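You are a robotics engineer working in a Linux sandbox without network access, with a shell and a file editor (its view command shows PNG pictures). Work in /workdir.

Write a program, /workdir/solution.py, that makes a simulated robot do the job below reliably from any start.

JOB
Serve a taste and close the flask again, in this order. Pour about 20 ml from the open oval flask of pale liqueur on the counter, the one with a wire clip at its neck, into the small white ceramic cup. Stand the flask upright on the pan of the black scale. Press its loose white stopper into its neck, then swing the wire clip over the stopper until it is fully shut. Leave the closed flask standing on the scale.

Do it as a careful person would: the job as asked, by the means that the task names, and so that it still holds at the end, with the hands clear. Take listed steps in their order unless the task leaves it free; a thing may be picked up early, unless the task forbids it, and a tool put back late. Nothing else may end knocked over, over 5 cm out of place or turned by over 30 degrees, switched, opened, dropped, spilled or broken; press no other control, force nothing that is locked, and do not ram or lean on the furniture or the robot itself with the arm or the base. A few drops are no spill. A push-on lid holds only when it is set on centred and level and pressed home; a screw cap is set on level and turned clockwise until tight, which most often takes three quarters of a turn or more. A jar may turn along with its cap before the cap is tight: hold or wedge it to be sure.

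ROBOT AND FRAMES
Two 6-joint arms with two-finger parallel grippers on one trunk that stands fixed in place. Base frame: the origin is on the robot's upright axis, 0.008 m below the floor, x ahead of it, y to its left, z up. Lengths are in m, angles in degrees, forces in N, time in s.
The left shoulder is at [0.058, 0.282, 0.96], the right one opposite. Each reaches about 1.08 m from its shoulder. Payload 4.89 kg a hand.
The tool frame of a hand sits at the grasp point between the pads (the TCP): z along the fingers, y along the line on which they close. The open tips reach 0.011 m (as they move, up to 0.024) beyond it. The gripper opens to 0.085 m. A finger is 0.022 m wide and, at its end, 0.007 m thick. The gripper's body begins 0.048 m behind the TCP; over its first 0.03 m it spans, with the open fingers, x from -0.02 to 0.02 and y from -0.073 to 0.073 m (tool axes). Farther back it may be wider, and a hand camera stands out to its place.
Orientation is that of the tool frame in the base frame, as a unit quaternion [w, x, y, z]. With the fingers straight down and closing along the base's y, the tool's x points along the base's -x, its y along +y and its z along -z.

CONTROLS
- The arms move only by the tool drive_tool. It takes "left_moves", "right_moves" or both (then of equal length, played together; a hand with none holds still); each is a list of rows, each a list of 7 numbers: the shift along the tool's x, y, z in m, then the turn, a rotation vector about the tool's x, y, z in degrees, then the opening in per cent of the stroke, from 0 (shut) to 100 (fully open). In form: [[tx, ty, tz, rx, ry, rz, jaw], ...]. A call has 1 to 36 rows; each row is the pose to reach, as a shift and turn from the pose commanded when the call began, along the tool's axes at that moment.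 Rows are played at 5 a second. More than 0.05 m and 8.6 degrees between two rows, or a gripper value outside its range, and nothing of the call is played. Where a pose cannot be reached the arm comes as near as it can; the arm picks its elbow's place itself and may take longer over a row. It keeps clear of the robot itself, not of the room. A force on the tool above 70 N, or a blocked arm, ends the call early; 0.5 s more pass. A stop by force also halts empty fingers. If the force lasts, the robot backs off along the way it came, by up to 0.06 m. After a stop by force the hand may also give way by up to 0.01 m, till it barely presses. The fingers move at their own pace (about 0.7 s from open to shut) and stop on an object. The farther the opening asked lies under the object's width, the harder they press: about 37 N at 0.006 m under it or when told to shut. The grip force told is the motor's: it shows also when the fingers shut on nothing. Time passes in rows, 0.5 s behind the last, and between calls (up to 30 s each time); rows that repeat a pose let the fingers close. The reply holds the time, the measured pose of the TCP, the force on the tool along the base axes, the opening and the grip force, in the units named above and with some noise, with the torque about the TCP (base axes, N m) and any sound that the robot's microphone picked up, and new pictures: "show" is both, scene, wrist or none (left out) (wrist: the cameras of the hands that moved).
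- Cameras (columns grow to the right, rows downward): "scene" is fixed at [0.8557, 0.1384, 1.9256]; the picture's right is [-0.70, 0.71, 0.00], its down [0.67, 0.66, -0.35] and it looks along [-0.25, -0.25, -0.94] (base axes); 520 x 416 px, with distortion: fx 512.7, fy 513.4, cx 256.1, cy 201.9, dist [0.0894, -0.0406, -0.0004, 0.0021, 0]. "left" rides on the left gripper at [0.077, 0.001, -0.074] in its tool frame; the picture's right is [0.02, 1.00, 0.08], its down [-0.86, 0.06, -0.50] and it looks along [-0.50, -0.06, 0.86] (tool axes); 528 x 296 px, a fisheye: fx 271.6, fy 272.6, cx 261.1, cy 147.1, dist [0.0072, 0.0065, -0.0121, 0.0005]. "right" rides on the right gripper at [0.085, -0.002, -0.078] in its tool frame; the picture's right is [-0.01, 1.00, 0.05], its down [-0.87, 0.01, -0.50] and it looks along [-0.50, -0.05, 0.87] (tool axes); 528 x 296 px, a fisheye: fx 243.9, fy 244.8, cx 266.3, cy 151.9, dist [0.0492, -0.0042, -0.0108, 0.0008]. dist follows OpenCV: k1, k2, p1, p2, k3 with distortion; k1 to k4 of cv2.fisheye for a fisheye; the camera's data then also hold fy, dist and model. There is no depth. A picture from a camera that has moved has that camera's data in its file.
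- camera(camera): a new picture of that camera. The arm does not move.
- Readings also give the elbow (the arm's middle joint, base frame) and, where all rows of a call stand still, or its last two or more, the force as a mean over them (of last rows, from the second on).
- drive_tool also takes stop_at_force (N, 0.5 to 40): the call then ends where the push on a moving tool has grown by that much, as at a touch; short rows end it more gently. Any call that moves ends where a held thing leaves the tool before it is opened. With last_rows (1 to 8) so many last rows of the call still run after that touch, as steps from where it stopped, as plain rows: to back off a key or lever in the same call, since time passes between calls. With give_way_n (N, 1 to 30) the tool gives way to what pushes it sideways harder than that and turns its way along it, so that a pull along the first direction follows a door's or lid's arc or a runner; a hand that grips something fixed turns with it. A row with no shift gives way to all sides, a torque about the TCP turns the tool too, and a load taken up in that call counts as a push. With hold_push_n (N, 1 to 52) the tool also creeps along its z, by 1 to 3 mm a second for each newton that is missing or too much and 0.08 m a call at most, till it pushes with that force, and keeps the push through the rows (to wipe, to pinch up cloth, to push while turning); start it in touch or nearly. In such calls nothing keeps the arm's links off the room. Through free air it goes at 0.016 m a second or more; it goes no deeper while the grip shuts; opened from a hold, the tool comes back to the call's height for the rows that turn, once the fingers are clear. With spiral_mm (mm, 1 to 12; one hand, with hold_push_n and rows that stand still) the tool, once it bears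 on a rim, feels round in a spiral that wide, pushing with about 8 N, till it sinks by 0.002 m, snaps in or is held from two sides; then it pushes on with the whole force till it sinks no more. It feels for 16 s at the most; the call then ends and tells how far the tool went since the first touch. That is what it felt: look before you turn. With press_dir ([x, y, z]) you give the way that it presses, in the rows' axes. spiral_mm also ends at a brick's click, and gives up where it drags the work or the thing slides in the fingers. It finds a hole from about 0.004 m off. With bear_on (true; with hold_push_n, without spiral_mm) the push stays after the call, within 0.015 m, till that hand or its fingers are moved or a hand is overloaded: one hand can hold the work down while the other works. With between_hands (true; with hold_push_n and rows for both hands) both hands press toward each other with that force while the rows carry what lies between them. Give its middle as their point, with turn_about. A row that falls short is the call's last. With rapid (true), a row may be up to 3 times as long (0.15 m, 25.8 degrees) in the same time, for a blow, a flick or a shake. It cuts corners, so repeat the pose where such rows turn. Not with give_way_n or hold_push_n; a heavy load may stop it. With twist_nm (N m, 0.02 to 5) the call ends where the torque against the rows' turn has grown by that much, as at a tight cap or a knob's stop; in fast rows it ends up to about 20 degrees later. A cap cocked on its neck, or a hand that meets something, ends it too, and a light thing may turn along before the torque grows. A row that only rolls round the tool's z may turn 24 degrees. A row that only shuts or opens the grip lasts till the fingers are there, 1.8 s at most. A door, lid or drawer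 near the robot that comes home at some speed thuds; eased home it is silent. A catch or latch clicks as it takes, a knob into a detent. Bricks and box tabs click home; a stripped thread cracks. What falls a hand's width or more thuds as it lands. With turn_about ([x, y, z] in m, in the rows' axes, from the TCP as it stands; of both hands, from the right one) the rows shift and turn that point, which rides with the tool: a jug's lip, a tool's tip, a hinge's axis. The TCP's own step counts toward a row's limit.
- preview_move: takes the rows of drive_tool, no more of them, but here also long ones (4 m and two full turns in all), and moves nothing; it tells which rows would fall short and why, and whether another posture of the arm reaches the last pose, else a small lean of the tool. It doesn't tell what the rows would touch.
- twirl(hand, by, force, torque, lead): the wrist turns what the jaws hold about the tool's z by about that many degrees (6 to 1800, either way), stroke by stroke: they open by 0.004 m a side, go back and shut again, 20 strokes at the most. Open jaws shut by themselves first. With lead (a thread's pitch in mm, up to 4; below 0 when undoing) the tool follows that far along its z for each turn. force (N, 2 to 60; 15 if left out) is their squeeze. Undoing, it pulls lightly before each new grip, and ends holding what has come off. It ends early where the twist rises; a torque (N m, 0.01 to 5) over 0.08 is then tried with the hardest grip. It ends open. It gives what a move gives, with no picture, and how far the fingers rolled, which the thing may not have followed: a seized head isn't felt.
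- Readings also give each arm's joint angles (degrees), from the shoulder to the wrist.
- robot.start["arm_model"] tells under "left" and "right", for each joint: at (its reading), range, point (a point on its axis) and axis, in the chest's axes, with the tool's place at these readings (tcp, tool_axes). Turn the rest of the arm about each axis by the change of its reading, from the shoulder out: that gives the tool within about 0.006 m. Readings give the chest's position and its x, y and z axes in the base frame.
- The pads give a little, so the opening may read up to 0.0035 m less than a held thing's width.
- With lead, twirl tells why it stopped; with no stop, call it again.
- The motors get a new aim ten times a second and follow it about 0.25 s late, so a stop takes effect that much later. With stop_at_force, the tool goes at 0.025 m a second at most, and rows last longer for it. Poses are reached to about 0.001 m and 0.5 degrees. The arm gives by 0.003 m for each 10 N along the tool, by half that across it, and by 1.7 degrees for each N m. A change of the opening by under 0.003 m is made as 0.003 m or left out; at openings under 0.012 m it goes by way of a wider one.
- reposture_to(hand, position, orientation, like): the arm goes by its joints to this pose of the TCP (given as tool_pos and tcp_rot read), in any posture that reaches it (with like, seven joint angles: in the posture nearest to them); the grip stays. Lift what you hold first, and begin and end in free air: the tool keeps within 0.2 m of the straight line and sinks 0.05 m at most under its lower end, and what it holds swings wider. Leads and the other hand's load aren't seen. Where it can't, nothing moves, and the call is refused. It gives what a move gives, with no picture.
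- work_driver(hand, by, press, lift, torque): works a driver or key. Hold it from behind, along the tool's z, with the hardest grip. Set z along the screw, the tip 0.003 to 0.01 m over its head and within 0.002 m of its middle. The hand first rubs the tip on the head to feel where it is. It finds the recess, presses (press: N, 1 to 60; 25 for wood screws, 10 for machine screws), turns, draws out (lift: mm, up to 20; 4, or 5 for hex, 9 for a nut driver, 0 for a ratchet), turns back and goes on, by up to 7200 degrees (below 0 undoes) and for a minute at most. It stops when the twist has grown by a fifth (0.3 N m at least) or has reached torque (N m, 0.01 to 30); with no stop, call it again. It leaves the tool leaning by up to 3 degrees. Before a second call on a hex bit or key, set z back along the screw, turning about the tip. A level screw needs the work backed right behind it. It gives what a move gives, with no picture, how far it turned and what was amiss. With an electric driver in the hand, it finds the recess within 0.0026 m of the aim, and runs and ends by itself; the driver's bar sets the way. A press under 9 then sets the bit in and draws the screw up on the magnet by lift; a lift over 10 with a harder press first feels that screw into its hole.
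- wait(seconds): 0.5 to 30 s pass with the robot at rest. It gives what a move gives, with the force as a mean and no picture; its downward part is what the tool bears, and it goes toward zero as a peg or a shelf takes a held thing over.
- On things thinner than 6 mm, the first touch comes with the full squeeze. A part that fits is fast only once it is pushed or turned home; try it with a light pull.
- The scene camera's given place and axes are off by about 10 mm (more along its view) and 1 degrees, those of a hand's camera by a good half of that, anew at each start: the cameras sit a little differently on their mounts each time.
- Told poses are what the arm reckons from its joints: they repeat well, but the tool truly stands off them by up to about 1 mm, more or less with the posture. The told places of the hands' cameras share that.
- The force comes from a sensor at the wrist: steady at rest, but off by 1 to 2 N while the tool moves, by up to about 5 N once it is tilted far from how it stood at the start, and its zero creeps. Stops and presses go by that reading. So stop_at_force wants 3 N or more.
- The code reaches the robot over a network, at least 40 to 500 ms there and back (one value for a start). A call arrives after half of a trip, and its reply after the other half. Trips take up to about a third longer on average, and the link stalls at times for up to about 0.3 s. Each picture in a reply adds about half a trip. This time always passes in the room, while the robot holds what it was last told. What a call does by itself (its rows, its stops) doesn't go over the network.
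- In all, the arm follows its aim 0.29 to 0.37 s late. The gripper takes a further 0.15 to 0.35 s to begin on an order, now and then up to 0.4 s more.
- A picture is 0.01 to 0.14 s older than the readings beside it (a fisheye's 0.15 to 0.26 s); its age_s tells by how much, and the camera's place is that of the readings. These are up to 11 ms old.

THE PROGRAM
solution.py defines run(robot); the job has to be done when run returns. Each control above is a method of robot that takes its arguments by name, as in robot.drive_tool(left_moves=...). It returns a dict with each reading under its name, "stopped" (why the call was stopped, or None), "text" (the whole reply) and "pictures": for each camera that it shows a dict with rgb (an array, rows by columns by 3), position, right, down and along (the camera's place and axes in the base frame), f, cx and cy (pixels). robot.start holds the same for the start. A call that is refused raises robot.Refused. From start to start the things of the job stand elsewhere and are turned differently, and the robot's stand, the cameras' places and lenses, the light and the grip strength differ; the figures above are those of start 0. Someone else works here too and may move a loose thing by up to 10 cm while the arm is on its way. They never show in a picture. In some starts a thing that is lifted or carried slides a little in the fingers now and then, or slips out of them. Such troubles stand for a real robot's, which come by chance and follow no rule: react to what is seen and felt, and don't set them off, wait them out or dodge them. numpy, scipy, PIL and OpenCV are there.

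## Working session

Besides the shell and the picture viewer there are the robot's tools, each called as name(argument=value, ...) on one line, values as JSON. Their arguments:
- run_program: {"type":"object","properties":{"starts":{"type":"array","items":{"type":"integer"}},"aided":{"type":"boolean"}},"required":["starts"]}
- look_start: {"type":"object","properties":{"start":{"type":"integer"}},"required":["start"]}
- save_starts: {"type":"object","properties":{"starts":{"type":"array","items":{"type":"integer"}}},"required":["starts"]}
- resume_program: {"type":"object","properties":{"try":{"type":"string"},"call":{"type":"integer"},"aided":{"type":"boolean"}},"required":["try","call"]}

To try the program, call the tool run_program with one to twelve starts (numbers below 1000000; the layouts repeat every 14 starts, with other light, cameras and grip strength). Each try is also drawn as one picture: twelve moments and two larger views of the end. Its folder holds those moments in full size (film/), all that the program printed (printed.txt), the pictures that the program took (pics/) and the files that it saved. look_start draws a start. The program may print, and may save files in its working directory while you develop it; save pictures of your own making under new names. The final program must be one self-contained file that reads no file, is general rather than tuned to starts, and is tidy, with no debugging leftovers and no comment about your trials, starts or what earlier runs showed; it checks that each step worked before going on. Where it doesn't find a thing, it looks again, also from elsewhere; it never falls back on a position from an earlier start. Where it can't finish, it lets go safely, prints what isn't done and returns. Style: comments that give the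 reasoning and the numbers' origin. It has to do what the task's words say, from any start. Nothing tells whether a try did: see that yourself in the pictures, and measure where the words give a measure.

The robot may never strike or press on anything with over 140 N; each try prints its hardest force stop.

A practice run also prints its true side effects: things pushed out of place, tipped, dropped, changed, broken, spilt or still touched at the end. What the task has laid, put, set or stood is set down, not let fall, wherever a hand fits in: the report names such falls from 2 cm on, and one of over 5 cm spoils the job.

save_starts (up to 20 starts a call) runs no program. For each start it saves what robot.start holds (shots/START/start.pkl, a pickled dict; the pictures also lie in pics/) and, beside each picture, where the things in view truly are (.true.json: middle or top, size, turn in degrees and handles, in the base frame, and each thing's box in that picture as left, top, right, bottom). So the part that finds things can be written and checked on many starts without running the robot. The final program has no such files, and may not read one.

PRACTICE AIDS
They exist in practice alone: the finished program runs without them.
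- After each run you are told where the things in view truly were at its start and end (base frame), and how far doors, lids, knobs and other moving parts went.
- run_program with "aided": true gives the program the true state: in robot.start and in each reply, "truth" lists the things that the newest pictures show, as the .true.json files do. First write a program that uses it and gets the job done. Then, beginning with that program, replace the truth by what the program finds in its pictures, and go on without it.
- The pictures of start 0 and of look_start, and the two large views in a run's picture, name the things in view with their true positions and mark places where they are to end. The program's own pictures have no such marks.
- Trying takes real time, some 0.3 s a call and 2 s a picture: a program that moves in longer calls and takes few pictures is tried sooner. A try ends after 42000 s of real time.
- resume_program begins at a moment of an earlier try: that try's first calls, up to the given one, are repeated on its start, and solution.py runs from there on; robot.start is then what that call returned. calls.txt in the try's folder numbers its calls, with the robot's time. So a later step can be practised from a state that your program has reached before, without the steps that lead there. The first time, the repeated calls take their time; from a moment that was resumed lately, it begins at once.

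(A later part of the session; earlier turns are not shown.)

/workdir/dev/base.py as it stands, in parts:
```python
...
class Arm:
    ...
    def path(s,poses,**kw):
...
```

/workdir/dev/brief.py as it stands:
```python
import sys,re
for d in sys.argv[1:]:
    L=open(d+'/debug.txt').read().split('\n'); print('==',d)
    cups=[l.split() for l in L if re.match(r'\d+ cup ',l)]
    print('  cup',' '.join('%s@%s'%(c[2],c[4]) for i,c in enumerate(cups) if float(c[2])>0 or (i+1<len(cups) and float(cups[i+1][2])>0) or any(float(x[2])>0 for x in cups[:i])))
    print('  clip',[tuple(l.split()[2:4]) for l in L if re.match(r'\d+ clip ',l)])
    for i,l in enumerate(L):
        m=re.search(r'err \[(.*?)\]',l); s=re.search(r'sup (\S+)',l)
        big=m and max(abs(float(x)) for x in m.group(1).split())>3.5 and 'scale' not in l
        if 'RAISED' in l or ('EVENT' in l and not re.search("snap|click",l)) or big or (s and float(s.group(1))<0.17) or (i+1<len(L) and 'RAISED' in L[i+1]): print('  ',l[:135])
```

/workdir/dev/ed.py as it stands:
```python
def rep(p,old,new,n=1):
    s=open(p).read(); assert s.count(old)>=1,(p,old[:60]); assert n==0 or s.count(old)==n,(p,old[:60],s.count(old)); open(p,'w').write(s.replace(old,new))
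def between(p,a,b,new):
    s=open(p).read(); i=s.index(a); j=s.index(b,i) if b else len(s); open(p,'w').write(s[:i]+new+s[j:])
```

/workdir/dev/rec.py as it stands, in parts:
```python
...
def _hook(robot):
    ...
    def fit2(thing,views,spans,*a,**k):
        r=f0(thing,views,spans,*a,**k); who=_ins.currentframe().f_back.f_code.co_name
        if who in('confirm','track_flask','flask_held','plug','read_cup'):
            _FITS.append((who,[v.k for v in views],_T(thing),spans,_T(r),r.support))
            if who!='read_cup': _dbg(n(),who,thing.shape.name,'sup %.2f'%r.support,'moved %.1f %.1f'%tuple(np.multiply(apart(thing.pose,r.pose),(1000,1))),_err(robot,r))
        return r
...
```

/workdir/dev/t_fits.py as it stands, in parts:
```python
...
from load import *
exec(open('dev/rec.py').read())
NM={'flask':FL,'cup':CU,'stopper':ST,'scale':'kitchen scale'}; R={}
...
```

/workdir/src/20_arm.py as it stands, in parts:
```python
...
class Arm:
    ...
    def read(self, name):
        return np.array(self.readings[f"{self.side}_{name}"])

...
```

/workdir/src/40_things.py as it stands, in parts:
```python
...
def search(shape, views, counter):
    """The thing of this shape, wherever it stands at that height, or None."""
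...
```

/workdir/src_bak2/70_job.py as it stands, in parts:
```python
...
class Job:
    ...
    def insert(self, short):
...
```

```bash
cd /workdir && python dev/brief.py runs/024_start{18,20,21,24,26,14}; cat dev/calls.py
```

```text
== runs/024_start18
  cup 0.0@80.7 7.8@82.6 10.9@81.6 14.5@81.9 15.7@81.4 18.6@82.1 19.8@81.2 19.8@0.4
  clip [('74', '85.0'), ('54', '55.1'), ('5', '5.6'), ('0', '0.0')]
   43 track_flask flask sup 0.12 moved 8.2 4.9 err [-0.1 -1.7  2.1] tilt 7.3/0 yaw -4.3
   43 track_flask flask sup 0.09 moved 1.7 2.4 err [-0.1  0.2 -0. ] tilt 9.3/0 yaw -4.3
   43 track_flask flask sup 0.05 moved 4.6 0.1 err [ -0.1  -2.4 -16.1] tilt 12.2/0 yaw -4.3
   43 track_flask flask sup 0.08 moved 3.7 0.4 err [-0.1  1.2 -7.9] tilt 0.2/0 yaw -4.3
   43 track_flask flask sup 0.10 moved 4.8 2.6 err [ -0.1   3.2 -12.2] tilt 9.1/0 yaw -4.3
   43 track_flask flask sup 0.07 moved 4.3 1.4 err [ -0.   -3.2 -22.9] tilt 10.9/0 yaw -4.3
   43 track_flask flask sup 0.07 moved 2.1 1.6 err [ -0.   -3.8 -23.5] tilt 1.9/0 yaw -4.3
   43 track_flask flask sup 0.08 moved 4.2 2.8 err [ -0.1   3.8 -22. ] tilt 14.5/0 yaw -4.3
   43 track_flask flask sup 0.04 moved 2.3 0.3 err [ -0.   -2.8 -35.2] tilt 11.9/0 yaw -4.3
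   43 track_flask flask sup 0.07 moved 4.7 3.0 err [ -0.1   2.3 -32.4] tilt 2.8/0 yaw -4.3
   43 track_flask flask sup 0.08 moved 1.8 0.3 err [ -0.    0.4 -35.2] tilt 11.4/0 yaw -4.3
   43 track_flask flask sup 0.09 moved 8.2 3.9 err [ -0.    1.1 -51.5] tilt 16.1/0 yaw -4.3
   43 track_flask flask sup 0.06 moved 3.9 1.4 err [ -0.    0.2 -45. ] tilt 1.1/0 yaw -4.3
   43 track_flask flask sup 0.03 moved 3.0 0.8 err [ -0.    1.8 -45.9] tilt 12.5/0 yaw -4.3
   50 track_flask flask sup 0.12 moved 4.3 1.9 err [0.3 1.8 1.7] tilt 51.5/57
   50 track_flask flask sup 0.30 moved 4.0 1.4 err [ 3.6  0.9 -1.2] tilt 55.8/57
   50 track_flask flask sup 0.08 moved 2.3 1.5 err [ 3.4  0.8 -1.1] tilt 61.3/57
   50 track_flask flask sup 0.10 moved 5.8 2.8 err [ 4.4 -7.8 -5.6] tilt 51.3/57
   50 track_flask flask sup 0.15 moved 7.1 7.1 err [  3.6 -10.1  -6. ] tilt 58.5/57
   50 track_flask flask sup 0.16 moved 6.6 3.8 err [  8.2 -19.1 -13.3] tilt 51.1/57
   50 track_flask flask sup 0.16 moved 2.7 3.5 err [ 11.  -16.1 -14.1] tilt 57.9/57
   50 track_flask flask sup 0.15 moved 4.6 4.3 err [  8.4 -19.5 -13.7] tilt 59.9/57
   50 track_flask flask sup 0.15 moved 6.2 3.4 err [ 10.2 -26.6 -18.1] tilt 51.1/57
   50 track_flask flask sup 0.17 moved 2.6 4.5 err [ 15.7 -23.7 -21. ] tilt 58.4/57
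   50 track_flask flask sup 0.16 moved 0.9 1.6 err [ 12.1 -27.7 -20. ] tilt 61.2/57
   50 track_flask flask sup 0.11 moved 2.4 1.8 err [ 12.4 -37.3 -24.5] tilt 51.6/57
   50 track_flask flask sup 0.12 moved 2.7 0.1 err [ 15.7 -34.  -25.5] tilt 56.3/57
   50 track_flask flask sup 0.18 moved 1.0 0.2 err [ 16.6 -35.9 -27. ] tilt 62.2/57
   50 track_flask flask sup 0.30 moved 0.1 0.0 err [ 3.7  0.9 -1.2] tilt 55.8/57
   52 track_flask flask sup 0.14 moved 8.1 0.9 err [-5.  -0.5  4. ] tilt 56.1/60
   52 track_flask flask sup 0.13 moved 7.4 7.1 err [-0.1 -5.9 -1.4] tilt 62.5/60
   52 track_flask flask sup 0.11 moved 8.4 7.8 err [ -1.1 -12.7  -3.1] tilt 53.7/60
   52 track_flask flask sup 0.14 moved 7.4 3.0 err [ 3.7 -6.3 -4.2] tilt 61.7/60
   52 track_flask flask sup 0.11 moved 6.1 5.2 err [  5.  -13.2  -7.6] tilt 63.4/60
   52 track_flask flask sup 0.07 moved 3.3 2.2 err [  7.1 -21.2 -11.9] tilt 55.2/60
   52 track_flask flask sup 0.14 moved 7.9 6.5 err [ 10.7 -19.3 -13.8] tilt 63.2/60
   52 track_flask flask sup 0.12 moved 5.9 4.2 err [  9.6 -19.4 -13. ] tilt 63.9/60
   52 track_flask flask sup 0.13 moved 7.3 6.6 err [  8.  -32.5 -16.5] tilt 54.0/60
   52 track_flask flask sup 0.12 moved 4.3 1.0 err [ 13.3 -27.3 -18.4] tilt 59.9/60
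   52 track_flask flask sup 0.12 moved 0.9 0.2 err [ 13.6 -29.  -19.2] tilt 66.1/60
   52 track_flask flask sup 0.13 moved 6.3 5.4 err [ 11.1 -41.2 -21.8] tilt 54.3/60
   52 track_flask flask sup 0.10 moved 5.6 3.9 err [ 17.8 -41.9 -26.7] tilt 62.0/60
   52 track_flask flask sup 0.11 moved 5.9 4.5 err [ 18.6 -40.  -26.6] tilt 68.3/60
   54 track_flask flask sup 0.19 moved 1.5 4.9 err [4.6 6.6 0.1] tilt 61.4/64
   54 track_flask flask sup 0.17 moved 4.7 7.2 err [-4.4 -0.9  3.9] tilt 66.4/64
   54 track_flask flask sup 0.15 moved 5.0 5.8 err [ -2.7 -11.1   0. ] tilt 58.0/64
   54 track_flask flask sup 0.15 moved 3.4 1.6 err [  0.5 -11.1  -2.1] tilt 69.0/64
   54 track_flask flask sup 0.17 moved 7.4 5.9 err [  2.4 -19.3  -5.6] tilt 57.9/64
   54 track_flask flask sup 0.20 moved 11.3 8.5 err [  8.9 -18.6  -9.6] tilt 68.1/64
   54 track_flask flask sup 0.16 moved 1.2 1.4 err [  6.8 -17.5  -7.9] tilt 69.1/64
   54 track_flask flask sup 0.17 moved 5.3 3.6 err [  9.5 -34.8 -14.5] tilt 58.6/64
   54 track_flask flask sup 0.19 moved 10.9 9.6 err [ 13.6 -24.7 -14.4] tilt 68.6/64
   54 track_flask flask sup 0.16 moved 4.7 0.7 err [ 15.1 -26.8 -16. ] tilt 69.5/64
   54 track_flask flask sup 0.17 moved 3.4 1.8 err [  9.4 -39.3 -15.7] tilt 59.1/64
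   54 track_flask flask sup 0.09 moved 5.6 5.8 err [ 16.9 -37.2 -20. ] tilt 66.8/64
   54 track_flask flask sup 0.16 moved 2.1 4.1 err [ 19.4 -36.5 -21.5] tilt 71.9/64
   56 track_flask flask sup 0.13 moved 2.4 5.8 err [ 3.5  5.8 -0.1] tilt 66.1/69
   56 track_flask flask sup 0.16 moved 3.5 5.1 err [ 5.7  8.1 -1. ] tilt 76.6/69
   56 track_flask flask sup 0.10 moved 4.8 3.3 err [ 2.2 -8.1 -2.1] tilt 65.2/69
   56 track_flask flask sup 0.16 moved 6.6 1.8 err [  4.7 -12.9  -4.5] tilt 73.2/69
   56 track_flask flask sup 0.13 moved 7.8 5.7 err [  5.2 -20.1  -6.3] tilt 62.2/69
   56 track_flask flask sup 0.20 moved 12.4 8.9 err [  8.  -16.   -7.1] tilt 72.6/69
   56 track_flask flask sup 0.19 moved 4.7 2.0 err [  8.5 -20.   -8.3] tilt 75.1/69
   56 track_flask flask sup 0.18 moved 4.5 3.0 err [  7.  -27.9  -8.9] tilt 63.0/69
   56 track_flask flask sup 0.21 moved 15.4 11.8 err [ 12.9 -24.2 -11.7] tilt 74.0/69
   56 track_flask flask sup 0.20 moved 7.8 5.5 err [ 13.1 -27.9 -12.6] tilt 76.8/69
   56 track_flask flask sup 0.15 moved 1.7 0.1 err [ 12.2 -40.9 -14.6] tilt 64.0/69
   56 track_flask flask sup 0.10 moved 8.6 8.1 err [ 18.4 -38.3 -17.9] tilt 72.3/69
   56 track_flask flask sup 0.17 moved 6.0 6.2 err [ 19.5 -34.5 -17.8] tilt 77.2/69
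   58 track_flask flask sup 0.11 moved 1.2 0.9 err [-0.7  1.2  1.9] tilt 66.2/71
   58 track_flask flask sup 0.16 moved 8.9 7.9 err [ 3.8  5.7 -0.1] tilt 79.9/71
   58 track_flask flask sup 0.07 moved 3.1 0.8 err [ 2.4 -7.5 -1.4] tilt 65.6/71
   58 track_flask flask sup 0.20 moved 5.8 3.4 err [ 3.  -3.8 -1.1] tilt 72.1/71
   58 track_flask flask sup 0.15 moved 2.6 1.1 err [ 1.2 -9.5 -1. ] tilt 75.5/71
   58 track_flask flask sup 0.11 moved 4.1 2.1 err [  5.7 -24.6  -6.1] tilt 65.1/71
   58 track_flask flask sup 0.19 moved 10.7 8.8 err [  9.1 -15.6  -6.7] tilt 74.5/71
   58 track_flask flask sup 0.21 moved 2.5 1.0 err [  7.8 -17.1  -6.1] tilt 76.5/71
   58 track_flask flask sup 0.19 moved 0.8 0.3 err [  8.9 -31.6  -9.1] tilt 65.8/71
   58 track_flask flask sup 0.17 moved 10.9 10.6 err [ 15.3 -23.6 -11.6] tilt 75.4/71
   58 track_flask flask sup 0.22 moved 10.6 4.6 err [ 10.7 -22.7  -8.8] tilt 78.3/71
   58 track_flask flask sup 0.17 moved 4.1 0.9 err [  9.8 -45.2 -11.9] tilt 65.6/71
   58 track_flask flask sup 0.08 moved 2.5 5.8 err [  9.5 -45.  -11.7] tilt 68.2/71
   58 track_flask flask sup 0.10 moved 4.2 1.8 err [ 15.1 -40.1 -14.1] tilt 76.9/71
   60 track_flask flask sup 0.12 moved 1.4 0.7 err [-0.4  1.1  1.6] tilt 67.9/73
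   60 track_flask flask sup 0.17 moved 3.9 5.2 err [ 5.9  7.3 -1.1] tilt 80.2/73
   60 track_flask flask sup 0.07 moved 2.7 0.6 err [ 2.5 -7.7 -1.2] tilt 67.4/73
   60 track_flask flask sup 0.14 moved 3.6 1.3 err [  4.6 -11.3  -2.8] tilt 77.1/73
   60 track_flask flask sup 0.12 moved 4.6 2.8 err [  6.6 -22.2  -5.4] tilt 66.7/73
   60 track_flask flask sup 0.18 moved 10.6 8.5 err [  9.1 -14.3  -5.8] tilt 76.1/73
   60 track_flask flask sup 0.21 moved 2.9 0.8 err [  8.1 -16.3  -5.5] tilt 78.1/73
   60 track_flask flask sup 0.16 moved 5.3 1.6 err [  8.3 -27.1  -7. ] tilt 67.1/73
   60 track_flask flask sup 0.06 moved 2.5 2.0 err [ 14.  -31.  -10.8] tilt 73.2/73
   60 track_flask flask sup 0.19 moved 7.1 2.9 err [ 13.6 -22.4  -9.4] tilt 79.1/73
   60 track_flask flask sup 0.18 moved 1.9 3.2 err [ 10.6 -43.  -10.4] tilt 66.5/73
   60 track_flask flask sup 0.06 moved 8.2 2.4 err [ 11.3 -42.6 -10.8] tilt 73.4/73
   60 track_flask flask sup 0.09 moved 2.4 0.2 err [ 17.4 -38.1 -13.7] tilt 77.6/73
   62 track_flask flask sup 0.11 moved 2.3 0.6 err [0.5 0.8 1.2] tilt 70.0/75
   62 track_flask flask sup 0.15 moved 3.7 5.7 err [ 6.5  6.3 -1.6] tilt 82.6/75
   62 track_flask flask sup 0.09 moved 7.4 2.8 err [ 2.  -4.7 -0.1] tilt 68.8/75
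   62 track_flask flask sup 0.14 moved 4.3 0.5 err [  5.7 -11.6  -2.9] tilt 79.7/75
   62 track_flask flask sup 0.12 moved 5.6 0.7 err [  3.  -22.1  -2.4] tilt 70.0/75
   62 track_flask flask sup 0.18 moved 6.0 4.6 err [ 11.9 -10.6  -6.2] tilt 76.5/75
   62 track_flask flask sup 0.18 moved 4.5 1.0 err [ 10.3 -14.7  -5.7] tilt 79.4/75
   62 track_flask flask sup 0.15 moved 5.9 2.4 err [  9.9 -33.   -7.2] tilt 70.7/75
   62 track_flask flask sup 0.09 moved 8.5 1.6 err [  8.9 -22.3  -5.7] tilt 73.9/75
   62 track_flask flask sup 0.19 moved 8.2 1.2 err [ 15.6 -20.5  -9.2] tilt 80.4/75
   62 track_flask flask sup 0.11 moved 3.3 0.6 err [ 17.4 -39.1 -12. ] tilt 70.0/75
   62 track_flask flask sup 0.06 moved 2.2 0.3 err [ 17.9 -41.  -12.4] tilt 74.7/75
   62 track_flask flask sup 0.09 moved 2.3 1.9 err [ 20.4 -41.5 -13.8] tilt 80.8/75
   64 track_flask flask sup 0.14 moved 6.0 3.7 err [ 5.   9.8 -1.3] tilt 83.6/77
   64 track_flask flask sup 0.07 moved 4.2 1.8 err [ 1.3 -7.  -0.4] tilt 71.0/77
   64 track_flask flask sup 0.16 moved 4.9 0.1 err [  6.8 -12.4  -3.6] tilt 81.8/77
   64 track_flask flask sup 0.13 moved 3.4 1.2 err [  6.4 -18.5  -3.8] tilt 71.3/77
   64 track_flask flask sup 0.18 moved 6.3 4.4 err [ 12.4 -10.7  -6.5] tilt 78.5/77
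   64 track_flask flask sup 0.14 moved 5.3 0.6 err [  9.5 -13.9  -5.2] tilt 81.6/77
   64 track_flask flask sup 0.08 moved 2.2 0.6 err [  9.  -31.3  -6. ] tilt 72.0/77
   64 track_flask flask sup 0.10 moved 8.6 1.0 err [ 11.6 -22.6  -6.8] tilt 76.1/77
   64 track_flask flask sup 0.06 moved 2.7 1.7 err [ 13.1 -31.4  -8.2] tilt 81.1/77
   64 track_flask flask sup 0.08 moved 3.6 2.5 err [  8.5 -42.9  -6.4] tilt 70.8/77
   64 track_flask flask sup 0.08 moved 4.2 2.0 err [ 14.3 -46.6  -9.8] tilt 75.7/77
   64 track_flask flask sup 0.06 moved 5.1 2.4 err [ 16.2 -38.5 -10.3] tilt 83.0/77
   66 track_flask flask sup 0.16 moved 7.6 5.5 err [-0.3 -3.2  1. ] tilt 81.7/79
   66 track_flask flask sup 0.07 moved 2.4 1.3 err [ 1.5 -8.4 -0.1] tilt 73.5/79
   66 track_flask flask sup 0.18 moved 3.2 0.2 err [  6.2 -11.4  -2.6] tilt 84.3/79
   66 track_flask flask sup 0.10 moved 5.1 1.4 err [  5.5 -23.6  -2.5] tilt 74.6/79
   66 track_flask flask sup 0.13 moved 6.2 1.7 err [ 11.1 -22.5  -5.4] tilt 78.2/79
   66 track_flask flask sup 0.16 moved 7.8 0.3 err [  7.5 -11.9  -3.2] tilt 84.1/79
   66 track_flask flask sup 0.11 moved 8.0 2.0 err [  6.9 -25.7  -3.3] tilt 74.8/79
   66 track_flask flask sup 0.13 moved 8.2 0.4 err [ 10.5 -23.1  -5. ] tilt 78.7/79
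   66 track_flask flask sup 0.09 moved 2.1 0.1 err [ 12.4 -32.4  -6.3] tilt 84.1/79
   66 track_flask flask sup 0.09 moved 3.7 1.8 err [  9.2 -43.8  -4.8] tilt 73.3/79
   66 track_flask flask sup 0.10 moved 1.5 1.6 err [ 14.3 -41.7  -7.4] tilt 78.2/79
   66 track_flask flask sup 0.06 moved 3.1 1.0 err [ 21.1 -39.4 -10.9] tilt 84.6/79
   68 track_flask flask sup 0.16 moved 10.0 6.7 err [ 1.  -3.5  0.9] tilt 83.0/81
   68 track_flask flask sup 0.06 moved 4.6 2.2 err [ 2.5 -8.9  0.2] tilt 75.0/81
   68 track_flask flask sup 0.15 moved 1.6 1.5 err [ 5.  -9.3 -1.1] tilt 85.3/81
   68 track_flask flask sup 0.10 moved 2.0 0.4 err [  5.4 -22.   -1.2] tilt 76.0/81
   68 track_flask flask sup 0.13 moved 5.7 1.7 err [ 10.9 -22.9  -3.9] tilt 80.0/81
   68 track_flask flask sup 0.14 moved 12.5 8.2 err [ 10.1 -18.5  -3.5] tilt 89.6/81
   68 track_flask flask sup 0.05 moved 2.7 2.0 err [  8.6 -32.   -2.7] tilt 75.1/81
   68 track_flask flask sup 0.11 moved 5.5 0.2 err [ 14.8 -27.7  -5.8] tilt 80.6/81
   68 track_flask flask sup 0.08 moved 2.9 0.4 err [ 14.9 -33.9  -5.9] tilt 85.8/81
   68 track_flask flask sup 0.06 moved 5.0 1.8 err [  8.2 -45.4  -2.5] tilt 75.2/81
   68 track_flask flask sup 0.08 moved 3.5 1.8 err [ 14.6 -40.9  -5.7] tilt 80.0/81
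   68 track_flask flask sup 0.06 moved 5.3 0.4 err [ 21.6 -38.8  -9.1] tilt 86.1/81
   70 track_flask flask sup 0.17 moved 10.2 5.8 err [ 1.  -3.6  0.3] tilt 85.3/83
   70 track_flask flask sup 0.06 moved 1.4 1.0 err [  1.8 -10.    0.2] tilt 78.0/83
   70 track_flask flask sup 0.17 moved 0.5 0.2 err [ 5.  -9.1 -1.4] tilt 87.9/83
   70 track_flask flask sup 0.07 moved 4.1 1.2 err [  4.4 -22.9  -0.6] tilt 78.1/83
   70 track_flask flask sup 0.14 moved 4.5 0.7 err [  9.6 -23.2  -3.1] tilt 82.3/83
   70 track_flask flask sup 0.14 moved 11.0 6.2 err [  8.2 -15.1  -2.8] tilt 90.6/83
   70 track_flask flask sup 0.05 moved 3.7 1.3 err [  6.8 -30.2  -1.5] tilt 77.2/83
   70 track_flask flask sup 0.10 moved 7.5 0.9 err [  9.2 -24.3  -2.9] tilt 83.0/83
   70 track_flask flask sup 0.06 moved 0.8 0.2 err [ 13.1 -31.4  -4.6] tilt 87.7/83
   70 track_flask flask sup 0.06 moved 1.6 0.6 err [ 14.6 -44.2  -4.8] tilt 77.4/83
   70 track_flask flask sup 0.10 moved 6.2 2.7 err [ 14.7 -39.1  -5. ] tilt 81.5/83
   70 track_flask flask sup 0.07 moved 4.5 1.6 err [ 20.  -37.4  -7.7] tilt 88.5/83
   72 track_flask flask sup 0.04 moved 2.6 1.6 err [  2.  -12.2   0.6] tilt 76.1/82
   72 track_flask flask sup 0.16 moved 4.3 2.9 err [ 4.2 -6.8 -0.6] tilt 85.6/82
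   72 track_flask flask sup 0.08 moved 1.1 0.2 err [  5.2 -20.4  -0.8] tilt 76.8/82
   72 track_flask flask sup 0.16 moved 6.4 7.9 err [ 12.6 -13.4  -4.7] tilt 85.0/82
   72 track_flask flask sup 0.13 moved 7.0 3.1 err [  8.6 -13.9  -2.6] tilt 88.2/82
   72 track_flask flask sup 0.06 moved 4.1 1.3 err [  6.3 -29.5  -1.2] tilt 76.2/82
   72 track_flask flask sup 0.13 moved 9.8 1.2 err [ 11.2 -21.9  -3.7] tilt 81.1/82
   72 track_flask flask sup 0.07 moved 3.0 0.5 err [ 14.5 -32.2  -5.2] tilt 86.6/82
   72 track_flask flask sup 0.08 moved 7.9 2.7 err [ 17.8 -43.9  -6.6] tilt 75.7/82
   72 track_flask flask sup 0.09 moved 2.1 0.1 err [ 14.8 -40.   -5.2] tilt 81.6/82
   72 track_flask flask sup 0.07 moved 4.3 1.1 err [ 19.6 -37.2  -7.6] tilt 87.3/82
   74 track_flask flask sup 0.16 moved 12.1 7.7 err [ 1.1 -2.5  0.6] tilt 83.7/82
   74 track_flask flask sup 0.05 moved 3.8 2.7 err [ 2.5 -9.2  0.1] tilt 78.0/82
   74 track_flask flask sup 0.16 moved 2.7 0.4 err [ 6.5 -9.9 -1.9] tilt 87.0/82
   74 track_flask flask sup 0.07 moved 3.5 0.8 err [  5.4 -22.8  -1. ] tilt 77.3/82
   74 track_flask flask sup 0.09 moved 5.1 1.6 err [  9.9 -22.4  -3.2] tilt 81.2/82
   74 track_flask flask sup 0.14 moved 10.6 5.4 err [  8.  -14.   -2.5] tilt 89.5/82
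   74 track_flask flask sup 0.06 moved 3.3 1.2 err [  8.6 -30.6  -2.4] tilt 77.5/82
   74 track_flask flask sup 0.09 moved 8.1 2.1 err [ 13.  -25.6  -4.7] tilt 81.0/82
   74 track_flask flask sup 0.06 moved 1.5 0.1 err [ 13.  -31.8  -4.5] tilt 87.2/82
< truncated lines 181-874 >
... 62.8/64
   55 track_flask flask sup 0.10 moved 7.4 4.8 err [-25.4 -32.2 -20.2] tilt 72.3/64
   57 track_flask flask sup 0.23 moved 15.6 4.6 err [ 8.1 -2.  -2.5] tilt 71.6/68
   57 track_flask flask sup 0.21 moved 11.1 5.8 err [-10.4  -4.2  -1.4] tilt 65.7/68
   57 track_flask flask sup 0.27 moved 15.0 7.1 err [-1.5 -6.6 -4.1] tilt 70.4/68
   57 track_flask flask sup 0.19 moved 3.9 0.7 err [-16.9 -18.   -9.3] tilt 63.4/68
   57 track_flask flask sup 0.16 moved 9.7 2.6 err [-13.1 -20.3 -11.2] tilt 67.2/68
   57 track_flask flask sup 0.12 moved 4.7 0.1 err [-10.2 -18.2 -10.3] tilt 73.7/68
   57 track_flask flask sup 0.16 moved 5.4 1.3 err [-21.6 -25.1 -13.1] tilt 63.2/68
   57 track_flask flask sup 0.12 moved 11.1 3.2 err [-17.7 -26.9 -14.8] tilt 66.9/68
   57 track_flask flask sup 0.08 moved 1.1 1.4 err [-20.8 -26.3 -14. ] tilt 74.4/68
   57 track_flask flask sup 0.13 moved 8.5 3.3 err [-28.3 -32.3 -16.8] tilt 62.5/68
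   57 track_flask flask sup 0.09 moved 9.7 2.3 err [-26.2 -36.9 -20. ] tilt 67.3/68
   57 track_flask flask sup 0.13 moved 4.6 3.5 err [-27.7 -34.4 -18.2] tilt 75.5/68
   59 track_flask flask sup 0.23 moved 14.3 4.3 err [ 7.2 -3.3 -2.8] tilt 73.7/70
   59 track_flask flask sup 0.21 moved 10.5 4.3 err [-8.7 -1.9  0.5] tilt 67.1/70
   59 track_flask flask sup 0.25 moved 13.1 4.8 err [ 0.4 -8.1 -4.7] tilt 73.5/70
   59 track_flask flask sup 0.17 moved 2.4 0.1 err [-16.  -17.4  -7.7] tilt 65.5/70
   59 track_flask flask sup 0.19 moved 9.9 3.1 err [-12.7 -20.2  -9.9] tilt 69.0/70
   59 track_flask flask sup 0.13 moved 4.2 0.3 err [ -9.6 -16.9  -8.4] tilt 75.6/70
   59 track_flask flask sup 0.20 moved 3.7 0.4 err [-19.8 -22.7 -10.3] tilt 65.7/70
   59 track_flask flask sup 0.14 moved 10.1 3.2 err [-18.6 -27.8 -13.6] tilt 68.9/70
   59 track_flask flask sup 0.10 moved 2.7 1.6 err [-17.4 -25.6 -12.4] tilt 76.5/70
   59 track_flask flask sup 0.17 moved 10.7 4.2 err [-26.9 -32.9 -15.3] tilt 64.1/70
   59 track_flask flask sup 0.07 moved 8.7 2.7 err [-24.9 -34.  -16.3] tilt 69.1/70
   59 track_flask flask sup 0.09 moved 5.3 3.1 err [-27.8 -34.  -15.8] tilt 77.2/70
   61 track_flask flask sup 0.26 moved 16.1 6.7 err [ 5.8 -1.9 -2.5] tilt 74.8/72
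   61 track_flask flask sup 0.28 moved 14.1 9.6 err [-5.2 -3.7 -1.7] tilt 71.5/72
   61 track_flask flask sup 0.24 moved 13.1 4.5 err [ 0.4 -8.6 -5.3] tilt 75.8/72
   61 track_flask flask sup 0.17 moved 1.2 0.7 err [-15.  -15.3  -6.4] tilt 68.1/72
   61 track_flask flask sup 0.19 moved 9.0 2.8 err [-13.1 -20.   -9.4] tilt 71.4/72
   61 track_flask flask sup 0.08 moved 1.4 1.0 err [-11.8 -19.   -9. ] tilt 78.4/72
   61 track_flask flask sup 0.18 moved 4.0 0.4 err [-19.7 -23.9 -10.4] tilt 68.0/72
   61 track_flask flask sup 0.13 moved 10.7 3.4 err [-18.4 -27.7 -12.7] tilt 71.1/72
   61 track_flask flask sup 0.12 moved 0.7 1.1 err [-20.8 -27.  -12. ] tilt 78.4/72
   61 track_flask flask sup 0.16 moved 10.1 3.5 err [-27.1 -33.7 -14.6] tilt 66.6/72
   61 track_flask flask sup 0.10 moved 3.1 1.4 err [-26.9 -37.4 -16.6] tilt 73.1/72
   61 track_flask flask sup 0.09 moved 4.9 3.0 err [-28.7 -34.9 -15. ] tilt 79.4/72
   63 track_flask flask sup 0.31 moved 12.6 4.7 err [-5.9  1.1  2. ] tilt 71.6/74
   63 track_flask flask sup 0.29 moved 4.8 0.9 err [-4.9 -5.9 -1.8] tilt 74.2/74
   63 track_flask flask sup 0.22 moved 13.8 4.7 err [-0.3 -9.6 -4.6] tilt 77.8/74
   63 track_flask flask sup 0.17 moved 4.4 3.0 err [-13.6 -13.6  -4.2] tilt 70.9/74
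   63 track_flask flask sup 0.16 moved 10.8 3.2 err [-12.6 -20.5  -8. ] tilt 73.2/74
   63 track_flask flask sup 0.12 moved 3.2 0.4 err [-13.8 -20.8  -7.9] tilt 80.0/74
   63 track_flask flask sup 0.18 moved 5.8 1.0 err [-23.4 -28.3 -10. ] tilt 69.4/74
   63 track_flask flask sup 0.11 moved 11.2 2.9 err [-17.4 -27.1 -10.5] tilt 73.3/74
   63 track_flask flask sup 0.12 moved 2.5 0.9 err [-22.  -29.6 -10.9] tilt 80.3/74
   63 track_flask flask sup 0.19 moved 13.0 4.6 err [-26.7 -33.9 -12.2] tilt 68.2/74
   63 track_flask flask sup 0.10 moved 5.6 0.5 err [-27.7 -37.3 -13.8] tilt 74.3/74
   63 track_flask flask sup 0.13 moved 8.4 3.0 err [-24.3 -31.2 -11.3] tilt 81.3/74
   65 track_flask flask sup 0.22 moved 9.2 3.4 err [-11.1  -5.2  -0.3] tilt 73.1/76
   65 track_flask flask sup 0.23 moved 12.8 5.5 err [ -1.7 -10.1  -4.7] tilt 79.5/76
   65 track_flask flask sup 0.14 moved 2.5 0.5 err [-16.5 -16.1  -4.5] tilt 72.0/76
   65 track_flask flask sup 0.15 moved 11.9 8.0 err [-15.4 -16.3  -4.8] tilt 73.4/76
   65 track_flask flask sup 0.09 moved 0.7 0.9 err [-13.3 -20.6  -7.3] tilt 82.3/76
   65 track_flask flask sup 0.17 moved 2.8 0.3 err [-22.1 -27.9  -9. ] tilt 72.0/76
   65 track_flask flask sup 0.11 moved 7.8 2.7 err [-21.  -29.6 -10.1] tilt 75.5/76
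   65 track_flask flask sup 0.11 moved 5.8 2.0 err [-23.  -31.8 -10.8] tilt 81.0/76
   65 track_flask flask sup 0.14 moved 6.8 2.2 err [-29.5 -36.6 -11.7] tilt 71.0/76
   65 track_flask flask sup 0.10 moved 2.2 2.1 err [-30.6 -38.3 -12.3] tilt 77.5/76
   65 track_flask flask sup 0.11 moved 10.1 4.7 err [-26.2 -34.  -11.1] tilt 84.1/76
   67 track_flask flask sup 0.21 moved 9.9 3.5 err [-5.2  2.5  1.9] tilt 74.9/78
   67 track_flask flask sup 0.27 moved 14.7 7.4 err [ 0.7 -5.  -3. ] tilt 80.4/78
   67 track_flask flask sup 0.25 moved 11.3 2.9 err [-9.5 -1.1  1.3] tilt 74.7/78
   67 track_flask flask sup 0.33 moved 7.6 0.6 err [-2.5 -3.8 -1.7] tilt 78.7/78
   67 track_flask flask sup 0.28 moved 13.3 5.0 err [ 1.3 -6.7 -3.9] tilt 81.5/78
   67 track_flask flask sup 0.13 moved 2.2 0.0 err [-15.4 -15.7  -4.2] tilt 73.6/78
   67 track_flask flask sup 0.14 moved 8.8 5.2 err [-13.6 -16.3  -4.8] tilt 76.3/78
   67 track_flask flask sup 0.10 moved 2.7 3.3 err [-12.3 -20.9  -7.3] tilt 85.2/78
   67 track_flask flask sup 0.20 moved 6.5 1.9 err [-25.2 -30.9  -8.9] tilt 72.9/78
   67 track_flask flask sup 0.12 moved 7.6 3.2 err [-20.2 -27.6  -8.6] tilt 77.1/78
   67 track_flask flask sup 0.09 moved 4.3 2.5 err [-23.4 -31.   -9.4] tilt 84.9/78
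   67 track_flask flask sup 0.18 moved 12.0 6.0 err [-29.  -34.5  -9.7] tilt 71.4/78
   67 track_flask flask sup 0.09 moved 1.9 0.2 err [-29.3 -37.3 -10.9] tilt 78.4/78
   67 track_flask flask sup 0.11 moved 8.4 4.9 err [-25.8 -35.2 -10.8] tilt 86.0/78
   69 track_flask flask sup 0.23 moved 9.5 3.1 err [-5.1  2.5  2.9] tilt 77.1/80
   69 track_flask flask sup 0.24 moved 14.5 7.3 err [-0.9 -6.2 -2. ] tilt 82.7/80
   69 track_flask flask sup 0.25 moved 10.9 5.4 err [-7.1 -3.9  0.6] tilt 78.0/80
   69 track_flask flask sup 0.27 moved 6.3 0.7 err [-3.4 -5.  -0.8] tilt 81.0/80
   69 track_flask flask sup 0.27 moved 12.6 5.0 err [ 0.4 -8.3 -3.2] tilt 83.7/80
   69 track_flask flask sup 0.14 moved 3.0 0.4 err [-17.5 -15.6  -1.7] tilt 76.0/80
   69 track_flask flask sup 0.15 moved 9.5 5.1 err [-12.2 -14.8  -2.8] tilt 78.6/80
   69 track_flask flask sup 0.11 moved 1.3 0.8 err [-12.9 -21.7  -5.5] tilt 86.3/80
   69 track_flask flask sup 0.22 moved 6.1 3.8 err [-25.6 -28.6  -5.2] tilt 74.4/80
   69 track_flask flask sup 0.13 moved 10.5 4.6 err [-18.8 -26.5  -6.1] tilt 78.8/80
   69 track_flask flask sup 0.11 moved 3.3 0.7 err [-23.9 -31.1  -6.8] tilt 86.3/80
   69 track_flask flask sup 0.17 moved 11.3 4.5 err [-27.3 -33.7  -7. ] tilt 74.1/80
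   69 track_flask flask sup 0.08 moved 6.5 2.1 err [-28.3 -38.6  -8.9] tilt 79.8/80
   69 track_flask flask sup 0.15 moved 10.2 6.1 err [-25.9 -35.7  -8.2] tilt 88.6/80
   71 track_flask flask sup 0.23 moved 9.7 3.5 err [-4.5  2.3  2.8] tilt 79.0/82
   71 track_flask flask sup 0.23 moved 14.5 6.0 err [-0.6 -8.3 -2.6] tilt 85.1/82
   71 track_flask flask sup 0.27 moved 10.0 1.9 err [-8.9 -1.4  2.5] tilt 78.3/82
   71 track_flask flask sup 0.31 moved 6.7 1.1 err [-2.6 -5.3 -0.8] tilt 83.0/82
   71 track_flask flask sup 0.29 moved 12.9 5.2 err [ 0.2 -9.  -3.1] tilt 85.4/82
   71 track_flask flask sup 0.16 moved 1.7 2.6 err [-18.8 -17.4  -1.2] tilt 76.5/82
   71 track_flask flask sup 0.16 moved 9.6 5.8 err [-14.5 -18.9  -3. ] tilt 80.1/82
   71 track_flask flask sup 0.11 moved 2.3 3.9 err [-11.5 -22.7  -5.4] tilt 89.5/82
   71 track_flask flask sup 0.19 moved 7.7 5.0 err [-24.7 -27.7  -3.7] tilt 75.6/82
   71 track_flask flask sup 0.14 moved 13.3 7.0 err [-19.4 -26.3  -4.6] tilt 79.6/82
   71 track_flask flask sup 0.13 moved 3.3 0.6 err [-24.1 -30.7  -5.1] tilt 88.0/82
   71 track_flask flask sup 0.15 moved 10.4 5.2 err [-29.4 -35.6  -5.6] tilt 75.6/82
   71 track_flask flask sup 0.08 moved 6.0 2.7 err [-29.5 -38.5  -6.8] tilt 81.4/82
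   71 track_flask flask sup 0.11 moved 4.4 2.3 err [-28.4 -37.2  -6.5] tilt 88.7/82
   73 track_flask flask sup 0.27 moved 10.1 5.9 err [-0.5 -7.1 -2.7] tilt 85.4/82
   73 track_flask flask sup 0.28 moved 19.0 10.4 err [-4.2 -5.1 -0.8] tilt 82.1/82
   73 track_flask flask sup 0.30 moved 7.0 4.4 err [ -3.5 -10.6  -3.2] tilt 84.7/82
   73 track_flask flask sup 0.27 moved 8.5 5.7 err [ -2.2 -10.3  -3.5] tilt 85.5/82
   73 track_flask flask sup 0.13 moved 10.2 5.0 err [-16.6 -20.   -3.3] tilt 79.9/82
   73 track_flask flask sup 0.13 moved 2.9 2.6 err [-13.7 -20.5  -4.4] tilt 81.7/82
   73 track_flask flask sup 0.14 moved 4.8 2.9 err [-10.8 -21.7  -5.6] tilt 89.3/82
   73 track_flask flask sup 0.16 moved 3.7 1.2 err [-23.8 -29.5  -5.1] tilt 78.4/82
   73 track_flask flask sup 0.13 moved 9.0 6.3 err [-19.6 -25.9  -4.9] tilt 80.2/82
   73 track_flask flask sup 0.13 moved 6.6 2.6 err [-22.1 -31.3  -6.3] tilt 89.1/82
   73 track_flask flask sup 0.14 moved 5.9 4.3 err [-29.8 -35.   -5.6] tilt 76.3/82
   73 track_flask flask sup 0.07 moved 7.4 3.7 err [-28.1 -37.3  -7.1] tilt 84.4/82
   73 track_flask flask sup 0.12 moved 11.2 4.2 err [-27.7 -36.2  -6.7] tilt 89.8/82
   75 track_flask flask sup 0.24 moved 9.7 7.0 err [ 1.4 -4.7 -2. ] tilt 85.4/83
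   75 track_flask flask sup 0.31 moved 22.6 12.6 err [-2.7 -4.2 -0.7] tilt 83.6/83
   75 track_flask flask sup 0.31 moved 6.2 2.3 err [-4.4 -9.2 -2.2] tilt 84.3/83
   75 track_flask flask sup 0.29 moved 9.8 6.9 err [-1.8 -8.7 -2.7] tilt 85.5/83
   75 track_flask flask sup 0.18 moved 11.0 4.3 err [-19.3 -24.3  -3.8] tilt 80.1/83
   75 track_flask flask sup 0.15 moved 4.7 5.1 err [-15.8 -20.3  -3.3] tilt 81.2/83
   75 track_flask flask sup 0.16 moved 6.8 4.3 err [-12.1 -23.1  -5.4] tilt 90.3/83
   75 track_flask flask sup 0.16 moved 4.8 1.7 err [-23.7 -29.1  -4.4] tilt 79.1/83
   75 track_flask flask sup 0.10 moved 6.8 1.8 err [-17.8 -26.   -4.9] tilt 84.1/83
   75 track_flask flask sup 0.12 moved 6.3 2.5 err [-22.3 -32.5  -6.1] tilt 89.6/83
   75 track_flask flask sup 0.13 moved 5.6 4.8 err [-30.8 -36.7  -5.4] tilt 76.5/83
   75 track_flask flask sup 0.07 moved 0.5 0.2 err [-27.3 -39.9  -7.6] tilt 83.4/83
   75 track_flask flask sup 0.14 moved 15.5 7.6 err [-27.5 -37.7  -6.7] tilt 91.8/83
   77 track_flask flask sup 0.23 moved 10.4 3.7 err [-4.9  2.5  3.1] tilt 79.3/82
   77 track_flask flask sup 0.26 moved 15.8 7.8 err [-1.7 -7.1 -1.6] tilt 84.5/82
   77 track_flask flask sup 0.29 moved 12.4 3.3 err [-9.4 -0.6  3.1] tilt 79.1/82
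   77 track_flask flask sup 0.30 moved 6.3 1.2 err [-2.8 -5.3 -0.6] tilt 83.2/82
   77 track_flask flask sup 0.27 moved 12.4 5.0 err [ 0.1 -8.5 -2.7] tilt 85.7/82
   77 track_flask flask sup 0.19 moved 1.7 2.9 err [-19.5 -17.4  -0.8] tilt 76.7/82
   77 track_flask flask sup 0.18 moved 9.9 5.1 err [-11.7 -15.   -2. ] tilt 80.6/82
   77 track_flask flask sup 0.12 moved 2.3 4.1 err [-11.2 -22.5  -5.1] tilt 89.7/82
   77 track_flask flask sup 0.17 moved 4.8 2.3 err [-24.  -28.3  -3.9] tilt 76.9/82
   77 track_flask flask sup 0.13 moved 15.3 9.3 err [-20.9 -25.9  -3.8] tilt 78.9/82
   77 track_flask flask sup 0.12 moved 3.3 1.2 err [-23.6 -30.2  -4.8] tilt 88.5/82
   77 track_flask flask sup 0.17 moved 13.0 6.2 err [-28.  -34.   -5.1] tilt 75.5/82
   77 track_flask flask sup 0.10 moved 12.0 5.2 err [-25.4 -34.7  -6. ] tilt 80.6/82
   77 track_flask flask sup 0.16 moved 12.0 7.3 err [-27.  -36.3  -6.3] tilt 91.1/82
   79 track_flask flask sup 0.25 moved 15.7 7.6 err [-2.5 -7.7 -2.6] tilt 84.9/83
   79 track_flask flask sup 0.28 moved 10.2 2.4 err [-9.  -1.6  1.7] tilt 79.1/83
   79 track_flask flask sup 0.29 moved 6.4 1.1 err [-2.9 -5.4 -1.6] tilt 83.5/83
   79 track_flask flask sup 0.27 moved 12.8 5.3 err [-0.3 -9.  -3.7] tilt 86.0/83
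   79 track_flask flask sup 0.18 moved 2.4 3.1 err [-19.6 -17.9  -1.8] tilt 77.0/83
   79 track_flask flask sup 0.14 moved 8.8 5.0 err [-13.6 -17.4  -3.3] tilt 81.0/83
   79 track_flask flask sup 0.11 moved 1.9 3.8 err [-11.1 -22.5  -6. ] tilt 89.9/83
   79 track_flask flask sup 0.18 moved 4.0 2.1 err [-24.7 -28.4  -4.5] tilt 77.4/83
   79 track_flask flask sup 0.15 moved 15.6 9.7 err [-21.1 -25.1  -4.2] tilt 79.1/83
   79 track_flask flask sup 0.14 moved 3.7 1.1 err [-24.3 -30.9  -5.6] tilt 88.7/83
   79 track_flask flask sup 0.14 moved 10.1 4.6 err [-28.7 -33.8  -5.5] tilt 76.4/83
   79 track_flask flask sup 0.06 moved 3.8 2.9 err [-30.3 -37.7  -6.6] tilt 84.3/83
   79 track_flask flask sup 0.13 moved 8.5 4.8 err [-28.9 -36.8  -6.6] tilt 90.3/83
   93 track_flask flask sup 0.16 moved 7.6 5.4 err [-0.8  1.   0.2] tilt 6.3/1 yaw -2.2
   93 track_flask flask sup 0.11 moved 3.1 4.5 err [-1.8  1.7 -1.6] tilt 7.8/1 yaw -2.1
   93 track_flask flask sup 0.06 moved 1.3 0.6 err [ -1.8   1.7 -12.8] tilt 11.1/1 yaw -2.2
   93 track_flask flask sup 0.11 moved 6.1 0.2 err [ 1.6 -0.6 -7.9] tilt 0.2/1 yaw -2.2
   93 track_flask flask sup 0.11 moved 8.9 3.7 err [  2.7  -1.3 -17.8] tilt 8.6/1 yaw -2.1
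   93 track_flask flask sup 0.10 moved 4.1 0.2 err [ -0.4   0.8 -21.7] tilt 11.4/1 yaw -2.2
   93 track_flask flask sup 0.08 moved 1.3 0.7 err [ -2.    1.9 -25.1] tilt 0.4/1 yaw -2.2
   93 track_flask flask sup 0.13 moved 1.1 2.5 err [  4.   -2.1 -27.3] tilt 14.9/1 yaw -2.1
   93 track_flask flask sup 0.05 moved 2.3 0.7 err [  1.1  -0.1 -36.9] tilt 10.9/1 yaw -2.2
   93 track_flask flask sup 0.12 moved 9.8 5.7 err [ -0.8   1.1 -38.3] tilt 6.0/1 yaw -2.2
   93 track_flask flask sup 0.13 moved 5.2 0.0 err [ -0.5   0.9 -42.4] tilt 12.4/1 yaw -2.1
   93 track_flask flask sup 0.16 moved 5.7 3.2 err [ -1.2   1.4 -50.2] tilt 14.9/1 yaw -2.2
   93 track_flask flask sup 0.04 moved 2.6 0.2 err [ -1.1   1.4 -51.7] tilt 0.6/1 yaw -2.2
   93 track_flask flask sup 0.15 moved 5.2 1.4 err [  1.3  -0.3 -45.4] tilt 13.7/1 yaw -2.1
import sys; sys.path.insert(0,'dev')
from load import *
log=pickle.load(open(sys.argv[1]+'/log.pkl','rb')); a,b=int(sys.argv[2]),int(sys.argv[3]); rd={}
for k,(n,kw,r,st) in enumerate(log):
    rd.update(r)
    if a<=k<=b:
        sides=[s for s in('left','right') if s+'_moves' in kw or kw.get('hand')==s]; o=''
        for s in sides:
            A=Arm(None,s,rd); p=A.pose; o+=' %s n%d %s y%.0f p%.0f gap %.4f F%s'%(s[0],len(kw.get(s+'_moves',[])),np.round(p[:3,3],3),yaw_of(p[:,2]),-np.degrees(np.arcsin(p[2,2])),A.gap,A.read('force'))
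        print(k,rd['time_s'],n[:5],kw.get('camera',''),'<'.join(x for x in st if x not in('drive','follow','run','<module>','main'))[:34],o,(r.get('stopped') or '')[:70],r.get('heard') or '')
```

```bash
cd /workdir && python - <<'EOF'
import sys; sys.path.insert(0,'dev')
from ed import *
rep('dev/rec.py',"if who in('confirm','track_flask','flask_held','plug','read_cup'):","if who in('confirm','track_flask','flask_held','plug','read_cup') and 'rounds' not in k:")
open('dev/brief.py','w').write('''import sys,re
for d in sys.argv[1:]:
    L=open(d+'/debug.txt').read().split('\\n'); print('==',d)
    L=[l for l,m in zip(L,L[1:]+['']) if not('track_flask flask' in l and l.split()[:3]==m.split()[:3])]
    cups=[l.split() for l in L if re.match(r'\\d+ cup ',l)]
    print('  cup',' '.join('%s@%s'%(c[2],c[4]) for i,c in enumerate(cups) if float(c[2])>0 or (i+1<len(cups) and float(cups[i+1][2])>0) or any(float(x[2])>0 for x in cups[:i]))[:400],'| clip',' '.join('/'.join(l.split()[2:4]) for l in L if re.match(r'\\d+ clip ',l)))
    out=[]
    for i,l in enumerate(L):
        m=re.search(r'err \\[(.*?)\\]',l); s=re.search(r'sup (\\S+)',l)
        big=m and max(abs(float(x)) for x in m.group(1).split())>(6 if 'track' in l else 3.5) and 'scale' not in l
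        if 'RAISED' in l or ('EVENT' in l and not re.search("snap|click",l)) or big or (s and float(s.group(1))<0.16) or (i+1<len(L) and 'RAISED' in L[i+1]): out.append('   '+l[:125])
    print('\\n'.join(out[:7])) if out else 0
''')
EOF
python dev/brief.py runs/024_start{18,20,21,24,26,14} | cut -c1-420
```

```text
== runs/024_start18
  cup 0.0@80.7 7.8@82.6 10.9@81.6 14.5@81.9 15.7@81.4 18.6@82.1 19.8@81.2 19.8@0.4 | clip 74/85.0 54/55.1 5/5.6 0/0.0
   123 track_flask flask sup 0.13 moved 1.2 0.6 err [ 0.5 -1.3 -2.9] tilt 0.8/0 yaw 1.0
   123 stand RAISED Trouble("the flask can't be seen in the fingers")
   193 EVENT ['move', 'nudge'] None stopped in row 2 (right hand): the held thing left the tool; the commanded pose is now the m
   198 shut_clip RAISED Trouble('a move of the right hand ended early (stopped in row 2 (right hand): the held thing left the to
== runs/024_start20
  cup  | clip 
   25 STEP pour
   29 pour RAISED Trouble('the left hand fell short of its aim')
   34 STEP pour
   38 pour RAISED Trouble('the left hand fell short of its aim')
   43 STEP pour
   47 pour RAISED Trouble('the left hand fell short of its aim')
   52 STEP pour
== runs/024_start21
  cup 0.0@78.4 4.1@80.5 6.8@80.9 12.6@81.8 16.2@80.7 20.1@79.7 18.3@0.1 | clip 85/85.0 41/38.4 39/38.4 40/37.3 41/37.3 35/32.9 35/32.9 32/29.1 31/29.1 28/24.8
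   205 clip 41 38.4 sup 0.33 err [-0.8 -1.1 -0.4] tilt 0.0/0 yaw 1.2
   205 shut_clip RAISED Trouble("the clip didn't come all the way up")
   239 clip 40 37.3 sup 0.32 err [-0.  -1.8 -0.4] tilt 0.0/0 yaw 2.6
   239 shut_clip RAISED Trouble("the clip didn't come all the way up")
   275 clip 35 32.9 sup 0.33 err [-0.9 -2.  -0.4] tilt 0.0/0 yaw 0.0
   275 shut_clip RAISED Trouble("the clip didn't come all the way up")
   310 clip 32 29.1 sup 0.31 err [-1.  -1.6 -0.4] tilt 0.0/0 yaw -0.7
== runs/024_start24
  cup 0.0@80.5 4.0@82.6 6.1@82.7 12.3@84.3 17.9@82.8 20.6@81.3 19.4@0.3 | clip 85/85.0 36/35.2 36/35.2 32/31.9 33/31.9 29/29.0 30/29.0 25/24.5 25/24.5 6/5.6 0/0.0
   207 clip 36 35.2 sup 0.42 err [-0.3 -1.  -0.9] tilt 0.0/0 yaw -0.6
   207 shut_clip RAISED Trouble("the clip didn't come all the way up")
   241 clip 32 31.9 sup 0.42 err [ 0.9 -0.9 -0.9] tilt 0.0/0 yaw 0.2
   241 shut_clip RAISED Trouble("the clip didn't come all the way up")
   275 clip 29 29.0 sup 0.40 err [ 0.3 -0.9 -0.9] tilt 0.0/0 yaw -0.2
   275 shut_clip RAISED Trouble("the clip didn't come all the way up")
   309 clip 25 24.5 sup 0.40 err [-0.5 -0.5 -0.9] tilt 0.0/0 yaw -1.0
== runs/024_start26
  cup  | clip 
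   48 confirm cup sup 0.02 moved 4.9 0.0 err [-15.6  47.9   0.8] tilt 0.0/0
   48 pour RAISED Trouble('the cup is not where it was')
   48 STEP recover
   54 recover RAISED Trouble('the left hand fell short of its aim')
   59 confirm cup sup 0.02 moved 5.4 0.0 err [-14.   48.1   0.8] tilt 0.0/0
   59 pour RAISED Trouble('the cup is not where it was')
   59 STEP recover
== runs/024_start14
  cup 0.0@80.7 4.6@82.5 7.5@82.8 12.3@83.3 14.2@82.7 14.2@83.1 22.8@84.7 20.4@0.2 | clip 85/85.0 6/5.5 0/0.0
```

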